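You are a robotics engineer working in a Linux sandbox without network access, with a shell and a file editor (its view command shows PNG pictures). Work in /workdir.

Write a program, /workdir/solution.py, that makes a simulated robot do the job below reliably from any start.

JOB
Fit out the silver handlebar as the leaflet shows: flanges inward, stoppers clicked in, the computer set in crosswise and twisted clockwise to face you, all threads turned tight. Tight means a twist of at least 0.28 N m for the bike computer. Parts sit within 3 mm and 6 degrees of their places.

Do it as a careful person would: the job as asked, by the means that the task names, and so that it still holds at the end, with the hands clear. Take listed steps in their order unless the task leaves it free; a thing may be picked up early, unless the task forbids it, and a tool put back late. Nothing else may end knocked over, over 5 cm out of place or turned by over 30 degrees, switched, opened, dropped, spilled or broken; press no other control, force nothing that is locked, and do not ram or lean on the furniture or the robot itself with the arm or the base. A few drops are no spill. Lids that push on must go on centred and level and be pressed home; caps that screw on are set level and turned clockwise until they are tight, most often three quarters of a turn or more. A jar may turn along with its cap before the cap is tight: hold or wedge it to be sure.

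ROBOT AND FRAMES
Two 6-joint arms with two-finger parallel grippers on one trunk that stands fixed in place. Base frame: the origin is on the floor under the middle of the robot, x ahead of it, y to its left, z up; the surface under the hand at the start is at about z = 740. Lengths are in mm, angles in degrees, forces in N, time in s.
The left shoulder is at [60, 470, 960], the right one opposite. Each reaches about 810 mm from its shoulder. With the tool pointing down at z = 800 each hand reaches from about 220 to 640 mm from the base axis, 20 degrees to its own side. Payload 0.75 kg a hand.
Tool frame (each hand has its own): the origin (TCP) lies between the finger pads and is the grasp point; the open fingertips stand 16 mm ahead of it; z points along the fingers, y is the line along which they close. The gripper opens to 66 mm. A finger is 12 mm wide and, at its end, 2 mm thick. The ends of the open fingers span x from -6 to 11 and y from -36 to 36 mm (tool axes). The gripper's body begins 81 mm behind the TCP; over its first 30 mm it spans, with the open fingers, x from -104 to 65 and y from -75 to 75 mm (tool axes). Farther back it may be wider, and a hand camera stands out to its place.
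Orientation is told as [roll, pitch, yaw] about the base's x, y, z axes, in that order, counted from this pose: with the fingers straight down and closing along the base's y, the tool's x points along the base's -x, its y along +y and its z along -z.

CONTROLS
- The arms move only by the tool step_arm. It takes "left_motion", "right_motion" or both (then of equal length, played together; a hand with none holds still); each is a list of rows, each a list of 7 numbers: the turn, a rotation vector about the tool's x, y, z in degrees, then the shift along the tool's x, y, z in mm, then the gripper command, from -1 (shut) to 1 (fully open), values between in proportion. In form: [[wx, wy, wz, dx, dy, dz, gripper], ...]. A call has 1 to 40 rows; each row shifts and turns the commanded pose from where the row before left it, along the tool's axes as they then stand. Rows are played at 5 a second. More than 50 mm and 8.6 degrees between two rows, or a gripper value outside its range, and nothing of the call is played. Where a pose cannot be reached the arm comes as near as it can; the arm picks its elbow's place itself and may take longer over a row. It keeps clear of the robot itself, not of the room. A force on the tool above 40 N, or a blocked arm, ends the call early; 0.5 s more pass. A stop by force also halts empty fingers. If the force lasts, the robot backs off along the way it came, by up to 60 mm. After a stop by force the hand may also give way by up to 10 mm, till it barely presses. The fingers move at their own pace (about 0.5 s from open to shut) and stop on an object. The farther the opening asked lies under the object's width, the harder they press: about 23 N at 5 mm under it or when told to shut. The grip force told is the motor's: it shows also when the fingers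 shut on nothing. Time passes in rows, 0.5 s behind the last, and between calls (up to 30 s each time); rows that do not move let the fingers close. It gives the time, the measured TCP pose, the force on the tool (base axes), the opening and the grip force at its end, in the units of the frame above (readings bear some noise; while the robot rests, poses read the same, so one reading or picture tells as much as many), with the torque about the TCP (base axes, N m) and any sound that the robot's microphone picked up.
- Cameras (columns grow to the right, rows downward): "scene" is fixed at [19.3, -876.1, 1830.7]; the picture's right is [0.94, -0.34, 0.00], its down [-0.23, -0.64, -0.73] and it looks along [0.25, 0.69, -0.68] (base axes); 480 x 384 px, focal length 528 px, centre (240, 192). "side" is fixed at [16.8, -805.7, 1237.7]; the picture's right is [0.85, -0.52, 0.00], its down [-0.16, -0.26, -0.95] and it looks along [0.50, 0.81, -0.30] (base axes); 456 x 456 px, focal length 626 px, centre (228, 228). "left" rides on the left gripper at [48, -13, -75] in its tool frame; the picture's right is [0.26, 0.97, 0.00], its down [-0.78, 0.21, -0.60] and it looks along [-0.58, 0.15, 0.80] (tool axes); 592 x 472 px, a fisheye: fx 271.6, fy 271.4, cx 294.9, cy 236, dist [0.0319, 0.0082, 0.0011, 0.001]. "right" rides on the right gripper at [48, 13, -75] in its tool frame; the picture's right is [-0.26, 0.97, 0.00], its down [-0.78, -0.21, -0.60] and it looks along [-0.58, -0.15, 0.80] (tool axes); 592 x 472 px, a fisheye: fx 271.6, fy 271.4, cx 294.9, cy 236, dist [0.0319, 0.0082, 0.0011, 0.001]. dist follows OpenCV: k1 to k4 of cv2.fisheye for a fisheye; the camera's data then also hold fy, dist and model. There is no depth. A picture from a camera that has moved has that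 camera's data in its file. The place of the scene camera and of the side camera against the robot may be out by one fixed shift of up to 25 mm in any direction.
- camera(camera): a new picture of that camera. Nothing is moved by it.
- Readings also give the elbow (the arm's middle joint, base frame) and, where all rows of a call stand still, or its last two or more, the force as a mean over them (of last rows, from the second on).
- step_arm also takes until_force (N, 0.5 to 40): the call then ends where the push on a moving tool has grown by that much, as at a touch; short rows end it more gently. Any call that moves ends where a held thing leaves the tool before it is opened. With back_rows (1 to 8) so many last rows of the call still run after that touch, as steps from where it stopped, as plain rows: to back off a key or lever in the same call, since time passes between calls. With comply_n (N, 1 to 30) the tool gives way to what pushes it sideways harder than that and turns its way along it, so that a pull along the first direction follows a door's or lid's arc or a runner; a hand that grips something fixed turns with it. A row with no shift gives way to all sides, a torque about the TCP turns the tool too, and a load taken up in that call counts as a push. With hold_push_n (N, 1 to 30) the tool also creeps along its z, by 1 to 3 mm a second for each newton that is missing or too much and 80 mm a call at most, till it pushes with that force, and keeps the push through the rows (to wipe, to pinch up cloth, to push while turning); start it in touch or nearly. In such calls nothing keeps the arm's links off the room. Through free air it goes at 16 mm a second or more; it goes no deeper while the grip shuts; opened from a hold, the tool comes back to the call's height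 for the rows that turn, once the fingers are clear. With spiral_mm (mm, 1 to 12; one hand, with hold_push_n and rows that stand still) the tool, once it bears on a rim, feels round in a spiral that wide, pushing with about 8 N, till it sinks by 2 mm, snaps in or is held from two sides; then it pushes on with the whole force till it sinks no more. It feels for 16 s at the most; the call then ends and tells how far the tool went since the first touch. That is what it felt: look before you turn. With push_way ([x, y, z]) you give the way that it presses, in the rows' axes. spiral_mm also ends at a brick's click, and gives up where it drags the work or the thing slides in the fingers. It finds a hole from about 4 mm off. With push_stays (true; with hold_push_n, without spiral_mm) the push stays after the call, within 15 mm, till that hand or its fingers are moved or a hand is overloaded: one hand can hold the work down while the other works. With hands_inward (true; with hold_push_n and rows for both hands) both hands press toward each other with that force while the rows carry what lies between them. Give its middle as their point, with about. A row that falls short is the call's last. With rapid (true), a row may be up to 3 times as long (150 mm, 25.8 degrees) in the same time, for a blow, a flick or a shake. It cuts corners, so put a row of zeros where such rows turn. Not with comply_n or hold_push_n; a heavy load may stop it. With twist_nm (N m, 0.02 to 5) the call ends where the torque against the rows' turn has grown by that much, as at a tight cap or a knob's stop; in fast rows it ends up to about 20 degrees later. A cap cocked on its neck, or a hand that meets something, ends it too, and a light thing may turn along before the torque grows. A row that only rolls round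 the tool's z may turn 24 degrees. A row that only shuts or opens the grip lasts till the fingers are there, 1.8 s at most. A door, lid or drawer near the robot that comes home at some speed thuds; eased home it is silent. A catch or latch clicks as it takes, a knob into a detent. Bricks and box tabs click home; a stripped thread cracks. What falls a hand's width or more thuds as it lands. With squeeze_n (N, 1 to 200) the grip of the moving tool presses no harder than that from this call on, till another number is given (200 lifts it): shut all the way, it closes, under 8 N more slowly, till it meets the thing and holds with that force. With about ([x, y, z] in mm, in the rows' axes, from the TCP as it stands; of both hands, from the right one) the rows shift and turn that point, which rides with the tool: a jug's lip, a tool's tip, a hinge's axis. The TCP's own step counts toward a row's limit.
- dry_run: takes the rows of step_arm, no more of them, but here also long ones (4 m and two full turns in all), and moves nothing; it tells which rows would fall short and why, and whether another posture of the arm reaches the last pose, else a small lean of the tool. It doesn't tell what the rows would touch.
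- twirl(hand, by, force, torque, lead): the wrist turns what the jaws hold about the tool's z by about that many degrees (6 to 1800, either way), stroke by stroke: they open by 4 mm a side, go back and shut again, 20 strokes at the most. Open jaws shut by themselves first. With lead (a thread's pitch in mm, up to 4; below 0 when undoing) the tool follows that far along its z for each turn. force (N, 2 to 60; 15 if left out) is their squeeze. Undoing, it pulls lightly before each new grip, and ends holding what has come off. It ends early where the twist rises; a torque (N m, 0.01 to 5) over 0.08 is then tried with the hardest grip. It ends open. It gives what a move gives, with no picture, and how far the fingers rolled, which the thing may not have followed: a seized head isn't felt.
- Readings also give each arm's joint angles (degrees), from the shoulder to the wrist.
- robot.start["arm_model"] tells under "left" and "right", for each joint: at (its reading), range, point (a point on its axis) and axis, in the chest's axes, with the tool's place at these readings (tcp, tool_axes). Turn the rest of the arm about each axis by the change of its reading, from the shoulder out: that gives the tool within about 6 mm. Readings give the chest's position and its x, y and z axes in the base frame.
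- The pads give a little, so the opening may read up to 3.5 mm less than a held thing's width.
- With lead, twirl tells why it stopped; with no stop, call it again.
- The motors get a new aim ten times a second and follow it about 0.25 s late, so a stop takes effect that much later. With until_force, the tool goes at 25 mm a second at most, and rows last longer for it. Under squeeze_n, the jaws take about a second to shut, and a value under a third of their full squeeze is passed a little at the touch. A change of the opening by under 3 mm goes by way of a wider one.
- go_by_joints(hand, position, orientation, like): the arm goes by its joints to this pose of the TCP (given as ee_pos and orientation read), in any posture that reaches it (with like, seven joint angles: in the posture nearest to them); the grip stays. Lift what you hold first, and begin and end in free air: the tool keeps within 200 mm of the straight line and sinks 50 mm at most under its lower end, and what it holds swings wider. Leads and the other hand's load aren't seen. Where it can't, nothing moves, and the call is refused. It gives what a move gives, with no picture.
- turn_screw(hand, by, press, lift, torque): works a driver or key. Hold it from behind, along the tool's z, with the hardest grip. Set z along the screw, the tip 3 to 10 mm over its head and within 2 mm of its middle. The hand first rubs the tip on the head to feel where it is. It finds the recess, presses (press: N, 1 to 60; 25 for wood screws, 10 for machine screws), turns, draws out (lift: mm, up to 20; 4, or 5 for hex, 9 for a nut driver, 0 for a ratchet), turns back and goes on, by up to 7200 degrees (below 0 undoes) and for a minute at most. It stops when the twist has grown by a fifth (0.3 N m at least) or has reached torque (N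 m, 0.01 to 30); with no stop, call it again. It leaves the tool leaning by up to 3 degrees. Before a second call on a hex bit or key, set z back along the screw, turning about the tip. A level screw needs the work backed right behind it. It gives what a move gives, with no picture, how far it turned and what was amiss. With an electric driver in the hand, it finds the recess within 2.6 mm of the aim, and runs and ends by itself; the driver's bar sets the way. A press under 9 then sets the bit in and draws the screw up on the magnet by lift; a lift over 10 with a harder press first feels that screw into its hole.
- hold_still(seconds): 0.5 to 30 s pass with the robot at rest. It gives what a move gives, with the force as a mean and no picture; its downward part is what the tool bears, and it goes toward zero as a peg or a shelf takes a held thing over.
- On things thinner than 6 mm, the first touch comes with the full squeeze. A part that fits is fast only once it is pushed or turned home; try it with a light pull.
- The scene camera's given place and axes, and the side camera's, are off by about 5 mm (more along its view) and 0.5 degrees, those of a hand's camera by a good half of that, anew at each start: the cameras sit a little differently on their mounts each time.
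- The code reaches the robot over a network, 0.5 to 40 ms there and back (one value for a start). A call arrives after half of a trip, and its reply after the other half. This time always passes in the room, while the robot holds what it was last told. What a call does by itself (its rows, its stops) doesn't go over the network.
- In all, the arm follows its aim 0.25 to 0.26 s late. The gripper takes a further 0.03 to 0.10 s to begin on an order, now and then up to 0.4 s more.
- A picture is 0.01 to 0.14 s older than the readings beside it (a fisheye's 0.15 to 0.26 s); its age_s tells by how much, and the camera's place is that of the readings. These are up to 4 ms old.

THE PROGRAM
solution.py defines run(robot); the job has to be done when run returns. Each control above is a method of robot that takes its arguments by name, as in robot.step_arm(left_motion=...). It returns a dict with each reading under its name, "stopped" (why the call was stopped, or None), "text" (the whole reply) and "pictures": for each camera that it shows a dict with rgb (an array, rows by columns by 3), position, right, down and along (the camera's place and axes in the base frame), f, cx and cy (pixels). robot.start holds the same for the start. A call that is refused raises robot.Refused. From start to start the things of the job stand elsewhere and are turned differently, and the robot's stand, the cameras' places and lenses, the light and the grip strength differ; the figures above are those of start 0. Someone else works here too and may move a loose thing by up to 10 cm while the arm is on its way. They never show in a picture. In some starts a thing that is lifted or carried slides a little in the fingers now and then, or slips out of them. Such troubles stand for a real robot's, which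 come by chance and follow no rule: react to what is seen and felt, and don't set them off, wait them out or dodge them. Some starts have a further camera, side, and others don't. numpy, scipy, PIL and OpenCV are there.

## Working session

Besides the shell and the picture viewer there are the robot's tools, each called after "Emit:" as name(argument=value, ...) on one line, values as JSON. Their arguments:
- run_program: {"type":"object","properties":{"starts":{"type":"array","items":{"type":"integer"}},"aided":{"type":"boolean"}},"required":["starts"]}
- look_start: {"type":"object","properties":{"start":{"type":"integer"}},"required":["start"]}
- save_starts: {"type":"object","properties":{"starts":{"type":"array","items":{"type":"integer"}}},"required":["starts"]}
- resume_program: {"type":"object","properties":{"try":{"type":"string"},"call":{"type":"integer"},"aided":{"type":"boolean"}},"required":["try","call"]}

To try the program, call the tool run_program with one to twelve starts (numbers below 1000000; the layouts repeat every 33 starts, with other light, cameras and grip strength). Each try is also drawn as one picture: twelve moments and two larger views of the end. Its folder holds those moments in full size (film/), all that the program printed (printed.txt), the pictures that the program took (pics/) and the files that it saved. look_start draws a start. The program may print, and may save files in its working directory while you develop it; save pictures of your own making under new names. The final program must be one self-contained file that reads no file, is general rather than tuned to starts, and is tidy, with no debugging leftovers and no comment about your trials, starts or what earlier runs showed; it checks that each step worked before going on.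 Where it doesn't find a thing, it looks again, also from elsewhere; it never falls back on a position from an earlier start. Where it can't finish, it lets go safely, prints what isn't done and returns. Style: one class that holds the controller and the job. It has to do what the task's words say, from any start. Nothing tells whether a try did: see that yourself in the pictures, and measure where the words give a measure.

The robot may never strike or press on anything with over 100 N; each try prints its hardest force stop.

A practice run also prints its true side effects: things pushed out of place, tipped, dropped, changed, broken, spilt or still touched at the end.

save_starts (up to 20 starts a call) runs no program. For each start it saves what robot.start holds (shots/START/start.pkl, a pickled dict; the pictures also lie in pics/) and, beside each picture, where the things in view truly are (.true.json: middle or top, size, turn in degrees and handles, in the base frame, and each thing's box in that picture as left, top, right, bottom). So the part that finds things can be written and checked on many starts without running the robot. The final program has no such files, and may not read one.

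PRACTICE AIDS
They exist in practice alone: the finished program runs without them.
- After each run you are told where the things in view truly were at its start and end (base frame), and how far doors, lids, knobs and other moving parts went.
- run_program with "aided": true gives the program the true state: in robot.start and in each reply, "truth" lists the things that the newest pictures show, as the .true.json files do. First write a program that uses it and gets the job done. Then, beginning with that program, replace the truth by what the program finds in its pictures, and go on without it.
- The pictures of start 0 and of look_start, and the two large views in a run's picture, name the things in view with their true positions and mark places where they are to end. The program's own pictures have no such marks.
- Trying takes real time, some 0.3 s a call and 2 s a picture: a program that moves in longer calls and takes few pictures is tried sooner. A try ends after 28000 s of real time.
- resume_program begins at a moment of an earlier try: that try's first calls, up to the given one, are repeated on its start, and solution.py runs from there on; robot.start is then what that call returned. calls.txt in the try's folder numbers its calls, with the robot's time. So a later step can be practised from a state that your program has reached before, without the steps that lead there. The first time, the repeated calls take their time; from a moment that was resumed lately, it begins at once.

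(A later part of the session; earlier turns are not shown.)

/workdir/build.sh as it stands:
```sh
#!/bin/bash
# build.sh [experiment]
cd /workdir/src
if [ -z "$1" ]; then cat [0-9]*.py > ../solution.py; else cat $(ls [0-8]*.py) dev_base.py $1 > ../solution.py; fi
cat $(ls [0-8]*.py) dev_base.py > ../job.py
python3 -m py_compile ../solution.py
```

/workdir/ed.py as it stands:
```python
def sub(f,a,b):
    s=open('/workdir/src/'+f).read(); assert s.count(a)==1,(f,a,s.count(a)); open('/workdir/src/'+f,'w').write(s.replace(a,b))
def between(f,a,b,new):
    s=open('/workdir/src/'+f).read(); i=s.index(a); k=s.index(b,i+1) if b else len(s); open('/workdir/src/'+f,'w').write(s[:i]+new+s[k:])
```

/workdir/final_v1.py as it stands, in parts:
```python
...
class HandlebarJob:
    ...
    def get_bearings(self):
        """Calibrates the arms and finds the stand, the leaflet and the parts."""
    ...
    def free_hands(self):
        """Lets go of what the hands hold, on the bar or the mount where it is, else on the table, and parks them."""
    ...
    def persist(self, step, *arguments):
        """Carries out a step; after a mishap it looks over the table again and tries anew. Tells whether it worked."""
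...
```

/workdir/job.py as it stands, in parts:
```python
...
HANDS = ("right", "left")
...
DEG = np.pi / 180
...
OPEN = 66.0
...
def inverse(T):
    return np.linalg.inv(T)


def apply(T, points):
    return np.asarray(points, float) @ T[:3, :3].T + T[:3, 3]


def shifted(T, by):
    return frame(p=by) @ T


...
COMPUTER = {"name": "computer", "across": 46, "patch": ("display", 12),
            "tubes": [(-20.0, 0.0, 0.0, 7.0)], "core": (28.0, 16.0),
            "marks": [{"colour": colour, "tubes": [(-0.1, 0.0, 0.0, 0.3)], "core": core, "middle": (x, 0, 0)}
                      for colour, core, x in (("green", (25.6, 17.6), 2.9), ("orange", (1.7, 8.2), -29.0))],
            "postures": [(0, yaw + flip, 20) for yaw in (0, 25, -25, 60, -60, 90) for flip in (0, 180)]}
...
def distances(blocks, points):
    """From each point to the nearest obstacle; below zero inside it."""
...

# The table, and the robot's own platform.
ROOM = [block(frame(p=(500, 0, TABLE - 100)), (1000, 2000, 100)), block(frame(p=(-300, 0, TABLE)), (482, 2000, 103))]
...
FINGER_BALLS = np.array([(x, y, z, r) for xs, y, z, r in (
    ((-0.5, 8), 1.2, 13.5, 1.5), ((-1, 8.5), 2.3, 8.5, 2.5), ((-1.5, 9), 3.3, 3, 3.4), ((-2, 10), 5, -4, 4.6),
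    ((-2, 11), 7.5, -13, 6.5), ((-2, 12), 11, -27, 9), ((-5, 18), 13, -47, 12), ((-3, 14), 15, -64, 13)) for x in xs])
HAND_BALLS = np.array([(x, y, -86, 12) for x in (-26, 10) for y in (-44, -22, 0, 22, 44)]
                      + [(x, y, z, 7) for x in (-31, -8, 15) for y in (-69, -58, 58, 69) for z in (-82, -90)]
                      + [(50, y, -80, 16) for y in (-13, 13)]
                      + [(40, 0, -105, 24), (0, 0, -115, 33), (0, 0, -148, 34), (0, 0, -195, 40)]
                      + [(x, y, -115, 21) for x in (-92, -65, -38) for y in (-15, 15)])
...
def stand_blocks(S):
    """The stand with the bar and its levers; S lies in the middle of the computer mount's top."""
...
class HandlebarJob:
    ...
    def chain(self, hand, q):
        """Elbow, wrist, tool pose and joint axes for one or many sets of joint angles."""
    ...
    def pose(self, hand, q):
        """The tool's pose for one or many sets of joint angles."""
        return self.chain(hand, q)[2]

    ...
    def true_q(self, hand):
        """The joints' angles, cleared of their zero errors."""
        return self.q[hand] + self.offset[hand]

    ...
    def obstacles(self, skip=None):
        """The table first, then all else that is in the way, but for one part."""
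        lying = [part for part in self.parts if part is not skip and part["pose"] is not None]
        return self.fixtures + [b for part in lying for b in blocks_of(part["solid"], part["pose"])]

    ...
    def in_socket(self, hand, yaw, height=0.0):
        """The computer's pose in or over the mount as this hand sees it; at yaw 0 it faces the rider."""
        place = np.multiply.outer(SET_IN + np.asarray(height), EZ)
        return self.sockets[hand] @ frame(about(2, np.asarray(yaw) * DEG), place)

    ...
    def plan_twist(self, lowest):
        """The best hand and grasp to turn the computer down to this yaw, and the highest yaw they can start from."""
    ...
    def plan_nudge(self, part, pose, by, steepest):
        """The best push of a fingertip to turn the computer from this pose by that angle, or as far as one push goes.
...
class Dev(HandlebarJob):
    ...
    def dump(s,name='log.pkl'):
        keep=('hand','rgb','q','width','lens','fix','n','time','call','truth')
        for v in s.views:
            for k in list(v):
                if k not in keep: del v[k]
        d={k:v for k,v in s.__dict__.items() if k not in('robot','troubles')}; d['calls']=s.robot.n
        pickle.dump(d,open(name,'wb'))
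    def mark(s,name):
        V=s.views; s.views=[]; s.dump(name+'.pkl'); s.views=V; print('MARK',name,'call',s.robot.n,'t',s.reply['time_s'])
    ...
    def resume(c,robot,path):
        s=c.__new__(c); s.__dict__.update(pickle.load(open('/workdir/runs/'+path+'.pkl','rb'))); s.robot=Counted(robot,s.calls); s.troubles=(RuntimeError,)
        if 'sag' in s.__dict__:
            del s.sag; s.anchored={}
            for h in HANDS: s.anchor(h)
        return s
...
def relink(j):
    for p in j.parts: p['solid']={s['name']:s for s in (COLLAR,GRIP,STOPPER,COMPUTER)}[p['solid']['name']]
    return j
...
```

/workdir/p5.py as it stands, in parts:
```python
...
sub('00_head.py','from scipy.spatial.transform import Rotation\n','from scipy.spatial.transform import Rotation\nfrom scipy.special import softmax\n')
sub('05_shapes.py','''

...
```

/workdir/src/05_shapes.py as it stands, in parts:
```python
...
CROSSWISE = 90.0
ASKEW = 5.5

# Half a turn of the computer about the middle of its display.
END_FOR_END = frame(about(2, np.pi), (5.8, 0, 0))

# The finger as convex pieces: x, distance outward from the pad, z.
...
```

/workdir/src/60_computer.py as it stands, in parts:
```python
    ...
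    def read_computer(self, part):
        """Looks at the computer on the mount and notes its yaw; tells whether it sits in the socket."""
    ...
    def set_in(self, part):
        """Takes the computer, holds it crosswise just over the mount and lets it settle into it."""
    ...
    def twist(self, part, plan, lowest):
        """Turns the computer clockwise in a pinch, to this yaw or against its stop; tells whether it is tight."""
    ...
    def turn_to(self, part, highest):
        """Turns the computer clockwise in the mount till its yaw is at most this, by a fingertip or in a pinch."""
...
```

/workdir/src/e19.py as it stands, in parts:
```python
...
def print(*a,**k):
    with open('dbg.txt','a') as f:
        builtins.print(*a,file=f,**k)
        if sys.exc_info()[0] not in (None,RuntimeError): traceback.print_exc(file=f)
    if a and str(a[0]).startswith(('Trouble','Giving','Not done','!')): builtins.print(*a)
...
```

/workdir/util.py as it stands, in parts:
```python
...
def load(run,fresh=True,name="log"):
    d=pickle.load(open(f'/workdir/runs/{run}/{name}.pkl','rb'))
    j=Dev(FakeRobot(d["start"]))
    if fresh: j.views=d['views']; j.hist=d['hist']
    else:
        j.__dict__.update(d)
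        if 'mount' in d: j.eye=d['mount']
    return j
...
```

```bash
cd /workdir && sed -n 123p runs/063_start24/dbg.txt; echo; for d in runs/063_start{16,17,18,20} runs/05[0-3]_*; do echo "$(basename $d) L$(( ${d##*start} % 33 )): $(grep -E '^ *read|  read' $d/dbg.txt | sed -E 's/.*read (-?[0-9.]+) \[[^]]* (-?[0-9.]+) *\] \[[^]]*\] [0-9.]+ (.*)/\1,z\2/' | tr '\n' ' ') | $(grep -E '^tw' $d/dbg.txt | tail -1 | sed 's/  read.*//; s/tw //g' | cut -c1-150)"; done
```

```text
tw 9.0:0.10 tw 6.0:0.15 tw 4.7:0.18 tw 2.8:0.21 tw 1.6:0.19 tw 0.5:0.25 tw -0.7:0.27 tw -2.7:0.25 tw -4.3:0.30 tw -5.5:0.27 tw -7.1:0.33 tw -8.3:0.30 tw -9.9:0.34 tw -11.2:0.38   read -11.5 [ 0.03 -0.14 -0.47] [0.16 0.54] 1.0 ([568.0, -115.0, 887.0], -101.0, 0)

063_start16 L16: 89.2,z-0.04 56.4,z-0.08 -0.8,z-0.54  | 8.5:0.29 5.6:0.25 4.1:0.34 2.7:0.34 1.3:0.36 -0.2:0.35 -1.3:0.75 
063_start17 L17: 89.9,z0.07 65.0,z-0.11 -0.1,z-0.36  | 8.3:0.32 5.5:0.32 4.0:0.33 2.5:0.29 1.0:0.31 -0.5:0.36 -1.0:0.95 
063_start18 L18: 90.3,z0.42 58.5,z0.17 14.6,z0.07 -0.2,z-0.13  | 8.7:0.26 5.2:0.28 3.9:0.29 2.4:0.32 0.8:0.33 -0.4:0.62 -1.6:0.88 
063_start20 L20: 90.2,z0.41 39.9,z-0.05 0.1,z-0.16  | 7.0:0.27 5.7:0.29 3.8:0.31 2.6:0.34 0.9:0.27 -0.3:0.49 -1.3:0.80 
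050_start106 L7: 90.4,z-0.36 13.7,z-0.55 0.2,z-0.64  | 8.2:0.36 5.3:0.38 4.0:0.45 2.3:0.44 0.7:0.40 -0.4:1.07 
050_start107 L8: 89.6,z-0.27 55.4,z-0.26 -0.2,z-0.61  | 7.8:0.26 6.4:0.35 4.8:0.32 3.4:0.31 2.2:0.33 0.4:0.31 -0.6:0.56 -1.8:0.92 
050_start109 L10: 90.8,z0.13 65.9,z0.02 0.9,z-0.51  | 9.2:0.22 6.6:0.32 4.7:0.30 3.5:0.33 2.1:0.34 0.9:0.35 -0.2:0.97 
050_start112 L13: 90.4,z-0.04 0.4,z-0.66  | 7.2:0.37 5.7:0.38 4.0:0.33 2.8:0.34 1.2:0.67 0.2:0.89 
050_start115 L16: 90.7,z-0.12 52.3,z0.1 0.8,z-0.45  | 7.6:0.30 6.6:0.37 5.1:0.31 3.6:0.32 1.8:0.36 0.7:0.55 -0.4:0.86 
050_start119 L20: 90.3,z0.06 38.1,z-0.22 0.1,z-0.57  | 8.1:0.30 5.2:0.31 4.1:0.33 2.4:0.31 0.7:0.30 -0.5:0.56 -1.7:0.70 -2.9:0.82 
051_start122 L23: 90.3,z0.31 1.3,z-0.26 0.6,z-0.19  | 1.4:0.10 0.1:0.52 -0.8:0.83 
051_start124 L25: 89.8,z-0.01 37.7,z-0.42 -0.2,z-0.47  | 7.7:0.32 4.5:0.30 3.2:0.34 1.7:0.30 0.2:0.32 -0.8:0.69 -2.1:0.85 
051_start127 L28: 90.6,z0.06 63.5,z-0.02 0.6,z-0.47  | 6.6:0.31 5.1:0.32 3.6:0.28 2.1:0.34 0.7:0.28 -0.3:0.76 
051_start133 L1: 90.5,z0.05 63.4,z-0.09 0.7,z-0.46  | 6.7:0.33 5.4:0.36 4.2:0.34 2.5:0.38 1.1:0.32 -0.1:0.82 
051_start167 L2: 90.0,z-0.25 27.9,z-0.55 -0.0,z-0.61  | 7.2:0.32 5.9:0.32 4.4:0.33 2.7:0.32 1.1:0.31 -0.0:0.65 -1.1:0.95 
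051_start201 L3: 90.0,z-0.21 21.7,z-0.57 -0.1,z-0.79  | 7.3:0.38 5.6:0.41 3.8:0.41 2.6:0.46 1.3:0.46 -0.2:0.67 -1.3:1.07 
052_start1023 L0: 90.4,z0.14 14.4,z-0.18 12.3,z-0.34 11.1,z-0.31 10.7,z-0.25 0.4,z-0.33  | 7.8:0.34 4.9:0.37 3.4:0.40 2.2:0.40 0.7:0.31 -0.8:0.88 
052_start1027 L4: 91.0,z0.08 13.1,z-0.33 10.1,z-0.29 1.0,z-0.46  | 7.7:0.47 6.1:0.47 5.1:0.53 3.1:0.39 1.9:0.50 0.6:0.50 -0.7:0.70 -2.3:0.75 
052_start1028 L5: 90.7,z0.05 29.3,z-0.31 0.6,z-0.4  | 8.6:0.30 5.4:0.33 3.8:0.34 2.6:0.32 1.1:0.33 -0.5:0.51 -1.8:0.49 -3.2:0.58 -4.5:0.67 -6.1:0.78 
052_start1029 L6: 89.9,z0.03 63.5,z-0.21 -0.2,z-0.47  | 6.9:0.30 5.5:0.36 4.0:0.31 2.5:0.31 1.1:0.31 -0.4:0.57 -1.5:0.81 
052_start1032 L9: 90.3,z0.2 60.2,z-0.1 0.2,z-0.28  | 6.7:0.29 5.3:0.32 3.6:0.28 2.4:0.34 1.3:0.33 -0.2:0.69 -1.5:0.88 
052_start1034 L11: 90.6,z0.18 46.6,z-0.15 0.4,z-0.43  | 8.4:0.33 5.6:0.36 4.1:0.35 2.7:0.36 0.9:0.37 -0.2:0.91 
053_start2553 L12: 89.0,z0.1 59.3,z0.06 32.4,z0.03 -1.3,z-0.25  | 8.6:0.26 5.4:0.28 4.0:0.33 2.6:0.29 0.9:0.37 -0.5:0.27 -1.8:0.65 -2.9:0.92 
053_start2556 L15: 90.4,z-0.05 66.0,z-0.44 0.5,z-0.48  | 9.4:0.28 6.5:0.33 4.9:0.32 3.5:0.35 2.1:0.35 0.7:0.37 -0.5:0.78 
053_start2562 L21: 93.7,z0.09 33.7,z-0.17 3.6,z-0.42  | 6.6:0.35 5.3:0.36 3.8:0.32 2.8:0.59 1.7:0.80 
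053_start2568 L27: 90.5,z0.04 34.1,z-0.34 0.5,z-0.42  | 7.2:0.28 5.6:0.31 4.3:0.35 2.8:0.34 1.5:0.35 -0.1:0.50 -1.2:0.72 
053_start2571 L30: 90.1,z-0.03 65.4,z0.08 0.1,z-0.43  | 8.6:0.29 5.4:0.32 4.6:0.33 2.7:0.33 1.5:0.31 -0.1:0.52 -0.8:1.07 
053_start2573 L32: 92.4,z-0.05 37.8,z-0.5 2.3,z-0.34  | 8.1:0.29 5.1:0.33 3.3:0.35 2.2:0.33 1.0:0.66 -0.2:0.71 
```

```bash
cd /workdir && grep -h "  read" runs/0[34]*/dbg.txt runs/05[4-8]*/dbg.txt runs/063*/dbg.txt 2>/dev/null | grep -v None | sed -E 's/.*  read/read/' | awk '{ if ($2>80) print }' | sed -E 's/read (-?[0-9.]+) \[[^]]* (-?[0-9.]+) *\] (\[[^]]*\]) [0-9.]+ \(\[[^,]*,[^,]*, ([0-9.]+)\], (.*)\)/\1 dz \2 truez \4 \5;/' | tr '\n' ' ' | cut -c1-2500
```

```text
89.8 dz 0.04 truez 888.0 0.0, 0; 90.1 dz 0.37 truez 888.0 0.0, 0; 89.8 dz 0.05 truez 888.0 -1.0, 0; 90.5 dz 0.17 truez 888.0 0.0, 0; 90.0 dz -0.29 truez 888.0 0.0, 0; 90.0 dz 0.03 truez 888.0 0.0, 0; 90.3 dz -0.35 truez 888.0 0.0, 0; 90.4 dz 0.32 truez 888.0 1.0, 0; 90.1 dz 0.01 truez 888.0 0.0, 0; 90.5 dz -0.26 truez 888.0 1.0, 0; 89.8 dz 0.22 truez 888.0 -1.0, 0; 91.9 dz 0.29 truez 888.0 1.0, 0; 91.6 dz 0.4 truez 888.0 1.0, 0; 91.2 dz 0.27 truez 888.0 1.0, 0; 90.5 dz 0.27 truez 888.0 0.0, 0; 91.1 dz 0.24 truez 888.0 1.0, 0; 92.4 dz 0.46 truez 888.0 2.0, 0; 91.4 dz 0.27 truez 888.0 1.0, 0; 91.7 dz 0.42 truez 888.0 1.0, 0; 91.7 dz 0.33 truez 888.0 1.0, 0; 90.5 dz 0.37 truez 888.0 0.0, 0; 91.4 dz 0.34 truez 888.0 1.0, 0; 92.2 dz 0.21 truez 888.0 2.0, 0; 92.3 dz 0.26 truez 888.0 2.0, 0; 91.7 dz 0.36 truez 888.0 1.0, 0; 92.5 dz 0.23 truez 888.0 2.0, 0; 92.5 dz 0.33 truez 888.0 2.0, 0; 92.4 dz 0.39 truez 888.0 2.0, 0; 91.9 dz 0.28 truez 888.0 1.0, 0; 91.5 dz 0.21 truez 888.0 1.0, 0; 89.8 dz -0.3 truez 888.0 0.0, 0; 88.2 dz 0.36 truez 888.0 -2.0, 0; 90.3 dz -0.22 truez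 888.0 0.0, 0; 90.5 dz 0.04 truez 888.0 0.0, 0; 90.9 dz 0.37 truez 888.0 1.0, 0; 91.4 dz 1.05 truez 888.0 1.0, 0; 89.8 dz 0.32 truez 888.0 -1.0, 0; 90.9 dz -0.04 truez 888.0 1.0, 0; 90.4 dz -0.02 truez 888.0 1.0, 0; 91.0 dz 0.17 truez 888.0 1.0, 0; 91.5 dz 0.32 truez 888.0 1.0, 0; 90.5 dz 0.5 truez 888.0 0.0, 0; 89.2 dz -0.04 truez 888.0 -1.0, 0; 89.9 dz 0.07 truez 888.0 0.0, 0; 90.3 dz 0.42 truez 888.0 0.0, 0; 90.2 dz 0.41 truez 888.0 0.0, 0; 89.8 dz -0.04 truez 888.0 0.0, 0; 
```

```bash
cd /workdir && cat > t51.py <<'E'
from t48 import *
def tw(run,hand=None):
    j=relink(load(run,False)); H=j.hist; print(run)
    for k in range(len(H)-1):
        for h in HANDS:
            r=H[k][0]; T=j.pose(h,H[k][2][h]+j.offset[h])
            if 40<r[h+'_width']<48 and H[k-1][0][h+'_width']>60 and np.linalg.norm(T[:3,3]-j.stand[:3,3])<50:
                T0=j.pose(h,H[k-1][2][h]+j.offset[h]); C0=j.in_socket(h,90); g=inverse(T0)@C0
                for m in range(k-1,k+4):
                    r=H[m][0]; T=j.pose(h,H[m][2][h]+j.offset[h]); L=inverse(j.in_socket(h,0))@T@g
                    print(' ',h[0],'yaw %.1f'%(np.arctan2(L[1,0],L[0,0])/DEG),'pos',L[:3,3].round(1),'tilt',(L[:2,2]/DEG).round(1),'F',r[h+'_force'],'M',r[h+'_wrist_torque'],'w',r[h+'_width'],[l[:60] for l in r['text'].split('\n') if 'heard' in l])
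                return j
j=tw('063_start24'); tw('050_start112')
p=j.plan_twist(-6); print(p['hand'],p['highest'],p['cost'])
for x in (568,618,668):
    out=[]
    for y in (-115,-65,-15,35,85,135):
        d=np.r_[np.array([x,y])-j.stand[:2,3],0]; S=shifted(j.stand,d); k=relink(load('063_start24',False)) if 0 else j
        old=j.stand,j.sockets,j.fixtures,j.parts
        j.stand=S; j.sockets={h:S for h in HANDS}; j.fixtures=ROOM+stand_blocks(S); j.parts=[]
        p=j.plan_twist(-6); s=f"y{y}: {p['hand'][0]}{p['highest']:.0f}"
        if p['highest']>64:
            n=j.plan_nudge(None,j.in_socket(p['hand'],90),68-16-90,115); s+=f" nudge {n['hand'][0]} {n['cost']:.1f} by {n.get('by',0):.0f} pinch {j.plan_twist(56)['cost']:.1f}"
        out.append(s); j.stand,j.sockets,j.fixtures,j.parts=old
    print(x,' | '.join(out))
E
python3 t51.py
```

```text
063_start24
  r yaw 90.0 pos [ 0. -0.  0.] tilt [-0.  0.] F [-4.3, -1.5, -0.6] M [-0.03, -0.07, 0.01] w 65.8 []
  r yaw 90.1 pos [0.3 0.5 1.4] tilt [-0.  -0.1] F [-5.0, -2.4, 0.1] M [-0.06, -0.1, -0.04] w 44.8 []
  r yaw 9.2 pos [0.7 0.  0.2] tilt [-0.4  0.2] F [-5.5, -6.1, 3.4] M [0.4, 0.24, 0.1] w 45.2 []
  r yaw 6.2 pos [0.7 0.2 0.4] tilt [-0.6  0.2] F [-8.4, -5.5, 4.9] M [0.37, 0.13, 0.15] w 45.2 []
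  r yaw 4.9 pos [0.8 0.2 0.3] tilt [-0.2  0.4] F [-7.5, -6.9, 3.9] M [0.45, 0.01, 0.18] w 45.2 []
050_start112
  r yaw 90.0 pos [ 0. -0. -0.] tilt [ 0. -0.] F [-1.8, -0.3, 1.2] M [-0.03, -0.11, -0.02] w 65.9 []
  r yaw 89.8 pos [ 0.9 -0.8 -0.1] tilt [ 0.1 -0. ] F [-2.2, -0.4, 1.4] M [-0.05, -0.28, -0.07] w 45.0 []
  r yaw 6.8 pos [-0.1 -0.7 -0.9] tilt [-0.6  0.5] F [-3.5, -3.0, 2.3] M [0.0, 0.17, 0.37] w 45.0 []
  r yaw 5.3 pos [-0.1 -0.7 -0.9] tilt [-0.6  0.5] F [-4.3, -4.8, 1.8] M [0.01, 0.14, 0.38] w 45.0 []
  r yaw 3.6 pos [-0.3 -0.5 -1. ] tilt [-0.2  0.5] F [-4.0, -5.1, 0.9] M [0.08, -0.11, 0.33] w 45.0 []
right 94.0 -1.4066666666666667
568 y-115: r94 nudge r 0.4 by -38 pinch -1.6 | y-65: r94 nudge l 0.9 by -38 pinch -1.4 | y-15: r82 nudge l 0.2 by -38 pinch -1.1 | y35: l18 | y85: l26 | y135: l42
618 y-115: r86 nudge r 1.1 by -38 pinch -1.1 | y-65: r74 nudge r 2.5 by -38 pinch -0.8 | y-15: r54 | y35: l10 | y85: l18 | y135: l26
668 y-115: r58 | y-65: r42 | y-15: r94 nudge l 6.5 by -38 pinch inf | y35: r94 nudge l 2.2 by -38 pinch inf | y85: l10 | y135: l18
```

```bash
cd /workdir && python3 - <<'E'
import pickle, collections
m=pickle.load(open('mounts.pkl','rb')); print(type(m), str(m)[:900])
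E
sed -n '715,728p' runs/063_start24/calls.txt | tr '\n' ';'; grep -n "def twist" -A26 src/60_computer.py; grep -n "def turn_to" -A42 src/60_computer.py
```

```text
<class 'dict'> {0: (670, 85), 3: (620, 85), 4: (620, 35), 7: (620, 35), 14: (620, 35), 23: (620, 35), 26: (620, 35), 29: (620, 35), 12: (670, -65), 18: (670, -65), 11: (670, -115), 22: (670, -115), 5: (620, -15), 19: (620, -15), 20: (620, -15), 21: (620, -15), 25: (620, -15), 27: (620, -15), 32: (620, -15), 8: (620, -65), 9: (620, -65), 16: (620, -65), 2: (620, -115), 31: (620, -115), 1: (570, -15), 6: (570, -15), 10: (570, -15), 15: (570, -15), 17: (570, -15), 28: (570, -15), 30: (570, -15), 13: (570, -115), 24: (570, -115)}
715 985.4 s step_arm;716 985.4 s camera;717 990.9 s step_arm;718 993.0 s step_arm;719 993.7 s step_arm;720 994.5 s step_arm;721 995.2 s step_arm;722 995.9 s step_arm;723 996.6 s step_arm;724 997.4 s step_arm;725 998.7 s step_arm;726 1004.9 s step_arm;727 1005.6 s step_arm;728 1006.3 s step_arm;145:    def twist(self, part, plan, lowest):
146-        """Turns the computer clockwise in a pinch, to this yaw or against its stop; tells whether it is tight."""
147-        hand, grasp = plan["hand"], plan["grasp"]
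148-        self.make_way(hand)
149-        self.opening[hand] = OPEN
150-        T = self.in_socket(hand, part["yaw"]) @ grasp
151-        self.travel(hand, drawn_up(T, 32))
152-        self.slide(hand, T, 5)
153-        self.settle(hand, T, 1.8, 8)
154-        self.tell(hand, "pinch", T)
155-        self.fingers(hand, 0)
156-        part["in_hand"], self.held[hand] = inverse(grasp), part
157-        yaws = np.arange(part["yaw"], lowest, -1.5)
158-        path = self.joints(hand, self.in_socket(hand, yaws, -4) @ grasp)
159-        path = path[np.minimum.accumulate(self.leeway(hand, path)) > -3]
160-        quick, torque = max(np.count_nonzero(yaws > 6), 1), 0.0
161-        for rows in [path[:quick:2], *path[quick:, None]]:
162-            self.follow({hand: rows}, free=False)
163-            local = inverse(self.stand) @ self.carried(hand)
164-            part["yaw"], torque = np.arctan2(local[1, 0], local[0, 0]) / DEG, self.reply[hand + "_wrist_torque"][2]
165-            print("tw %.1f:%.2f" % (part["yaw"], torque), end=" ")
166-            if torque > 0.7:
167-                break
168-        self.let_go(hand)
169-        return torque > 0.55
170-
171-    @staticmethod
255:    def turn_to(self, part, highest):
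256-        """Turns the computer clockwise in the mount till its yaw is at most this, by a fingertip or in a pinch."""
257-        pinch, stalled = self.plan_twist(highest - 12), False
258-        for _ in range(7):
259-            yaw = part["yaw"]
260-            if yaw < highest + 1:
261-                return
262-            plan = self.plan_nudge(part, self.in_socket(pinch["hand"], yaw), highest - 16 - yaw, 115)
263-            if yaw < pinch["highest"] + 1 and pinch["cost"] < (np.inf if stalled else plan["cost"] - 10):
264-                self.twist(part, pinch, highest - 14)
265-            else:
266-                self.nudge(part, self.in_socket(plan["hand"], yaw), plan)
267-                part["yaw"] += plan["by"]
268-            if not self.read_computer(part):
269-                raise RuntimeError("the computer has come out of the socket")
270-            stalled = yaw - part["yaw"] < 4
271-        raise RuntimeError("the computer does not turn in the mount")
272-
273-    def fit_computer(self):
274-        """Sets the computer in crosswise and twists it tight."""
275-        not_on_table = {"solid": COMPUTER, "seat": "mount", "yaw": CROSSWISE}
276-        part = next((part for part in self.parts if part["solid"] is COMPUTER), not_on_table)
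277-        seated = "seat" in part and self.read_computer(part)
278-        if not seated or not (part.get("turned") or abs(part["yaw"] - CROSSWISE) < ASKEW):
279-            self.set_in(part)
280-            if not self.read_computer(part) or abs(part["yaw"] - CROSSWISE) > ASKEW:
281-                raise RuntimeError("the computer has not settled into the socket")
282-        part["turned"] = True
283-        plan = self.plan_twist(-6)
284-        if plan["cost"] == np.inf:
285-            raise RuntimeError("no hand can twist the computer")
286-        self.turn_to(part, plan["highest"])
287-        tight = self.twist(part, plan, -13)
288-        if not (self.read_computer(part) and tight and abs(part["yaw"]) < ASKEW + 0.5):
289-            raise RuntimeError("the computer is not tight")
```

```bash
cd /workdir && cat > src/e20.py <<'E'
import builtins, traceback, sys
def print(*a,**k):
    with open('dbg.txt','a') as f: builtins.print(*a,file=f,**k)
    if a and str(a[0]).startswith(('Trouble','Giving','Not done','!','tw')): builtins.print(*a[:3],**k)
    if a and str(a[0]).startswith('  read'): builtins.print(*a[:1],str(a[-1])[-40:])
def run(robot):
    j=relink(Dev.resume(robot,'063_start24/log')); j.views=[]
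    r,aim,q=[e for e in j.hist if e[0]['time_s']<=robot.start['time_s']+.01][-1]; j.hist=[]
    j.reply,j.aim,j.q=r,dict(aim),dict(q); j.opening=dict.fromkeys(HANDS,OPEN)
    part=next(p for p in j.parts if p['solid'] is COMPUTER); part.update(yaw=89.8,pose=j.in_socket('right',89.8),turned=True)
    try:
        plan=j.plan_twist(-6)
        if VARIANT: j.turn_to(part,min(plan['highest'],82))
        print('! tight',j.twist(part,plan,-13)); j.read_computer(part)
    except Exception as e: print('! CRASH',repr(e)[:150],traceback.extract_tb(e.__traceback__)[-1].name)
    finally: j.dump()
VARIANT=0
E
./build.sh e20.py; grep -n '"  read\|read %' src/60_computer.py | cut -c1-200
```

```text
70:                print("  read %.1f" % part["yaw"], local[:3, 3], local[:2, 2] / DEG, best[1], tr(self, "bike computer"))
```

Emit:
resume_program(try="063_start24", call=716, aided=true)

```text
start 24: the program ran to its end; ended at 1007 s after 2 calls; force stops 4, the hardest at 47 N; side effects: none; picture: runs/064_start24/film.png
truly, at the start (base frame, mm): lock collar middle [400.0, 299.0, 772.0], turned -168.0 degrees; lock collar middle [444.0, 116.0, 772.0], turned 14.0 degrees; flanged grip middle [422.0, 207.0, 772.0], turned 9.0 degrees; lock collar middle [320.0, -224.0, 772.0], turned -178.0 degrees; lock collar middle [332.0, -412.0, 772.0], turned 4.0 degrees; flanged grip middle [326.0, -319.0, 772.0], turned -1.0 degrees; bar end stopper middle [281.0, 14.0, 753.0], turned 60.0 degrees; bar end stopper middle [445.0, -217.0, 753.0], turned 95.0 degrees; bike computer middle [322.0, -132.0, 750.0], turned 100.0 degrees; left grip rest middle [430.0, 171.0, 756.0], turned -76.0 degrees; right grip rest middle [328.0, -355.0, 756.0], turned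 -86.0 degrees; handlebar leaflet middle [630.0, -193.0, 873.0], turned -96.0 degrees
truly, at the end (base frame, mm): lock collar middle [477.0, 117.0, 865.0], turned 7.0 degrees; lock collar middle [481.0, 122.0, 772.0], turned -168.0 degrees; flanged grip middle [526.0, 278.0, 757.0], turned 17.0 degrees; lock collar middle [477.0, -346.0, 865.0], turned -6.0 degrees; lock collar middle [383.0, -454.0, 744.0], turned 36.0 degrees; flanged grip middle [471.0, -407.0, 865.0], turned -6.0 degrees; bar end stopper middle [281.0, 14.0, 753.0], turned 60.0 degrees; bar end stopper middle [445.0, -217.0, 753.0], turned 95.0 degrees; bike computer middle [326.0, -105.0, 750.0], turned 98.0 degrees; handlebar leaflet middle [630.0, -193.0, 873.0], turned -96.0 degrees; cassette lockring middle [298.0, 572.0, 765.0], turned -90.0 degrees; sprocket spacer middle [380.0, 592.0, 767.0], turned -90.0 degrees; eleven tooth sprocket middle [298.0, 657.0, 766.0], turned -90.0 degrees; sprocket spacer middle [380.0, 664.0, 767.0], turned -90.0 degrees; sprocket spacer middle [450.0, 556.0, 767.0], turned -90.0 degrees; sprocket spacer middle [450.0, 628.0, 767.0], turned -90.0 degrees
! CRASH RuntimeError('the right hand was stopped on its way') travel
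```

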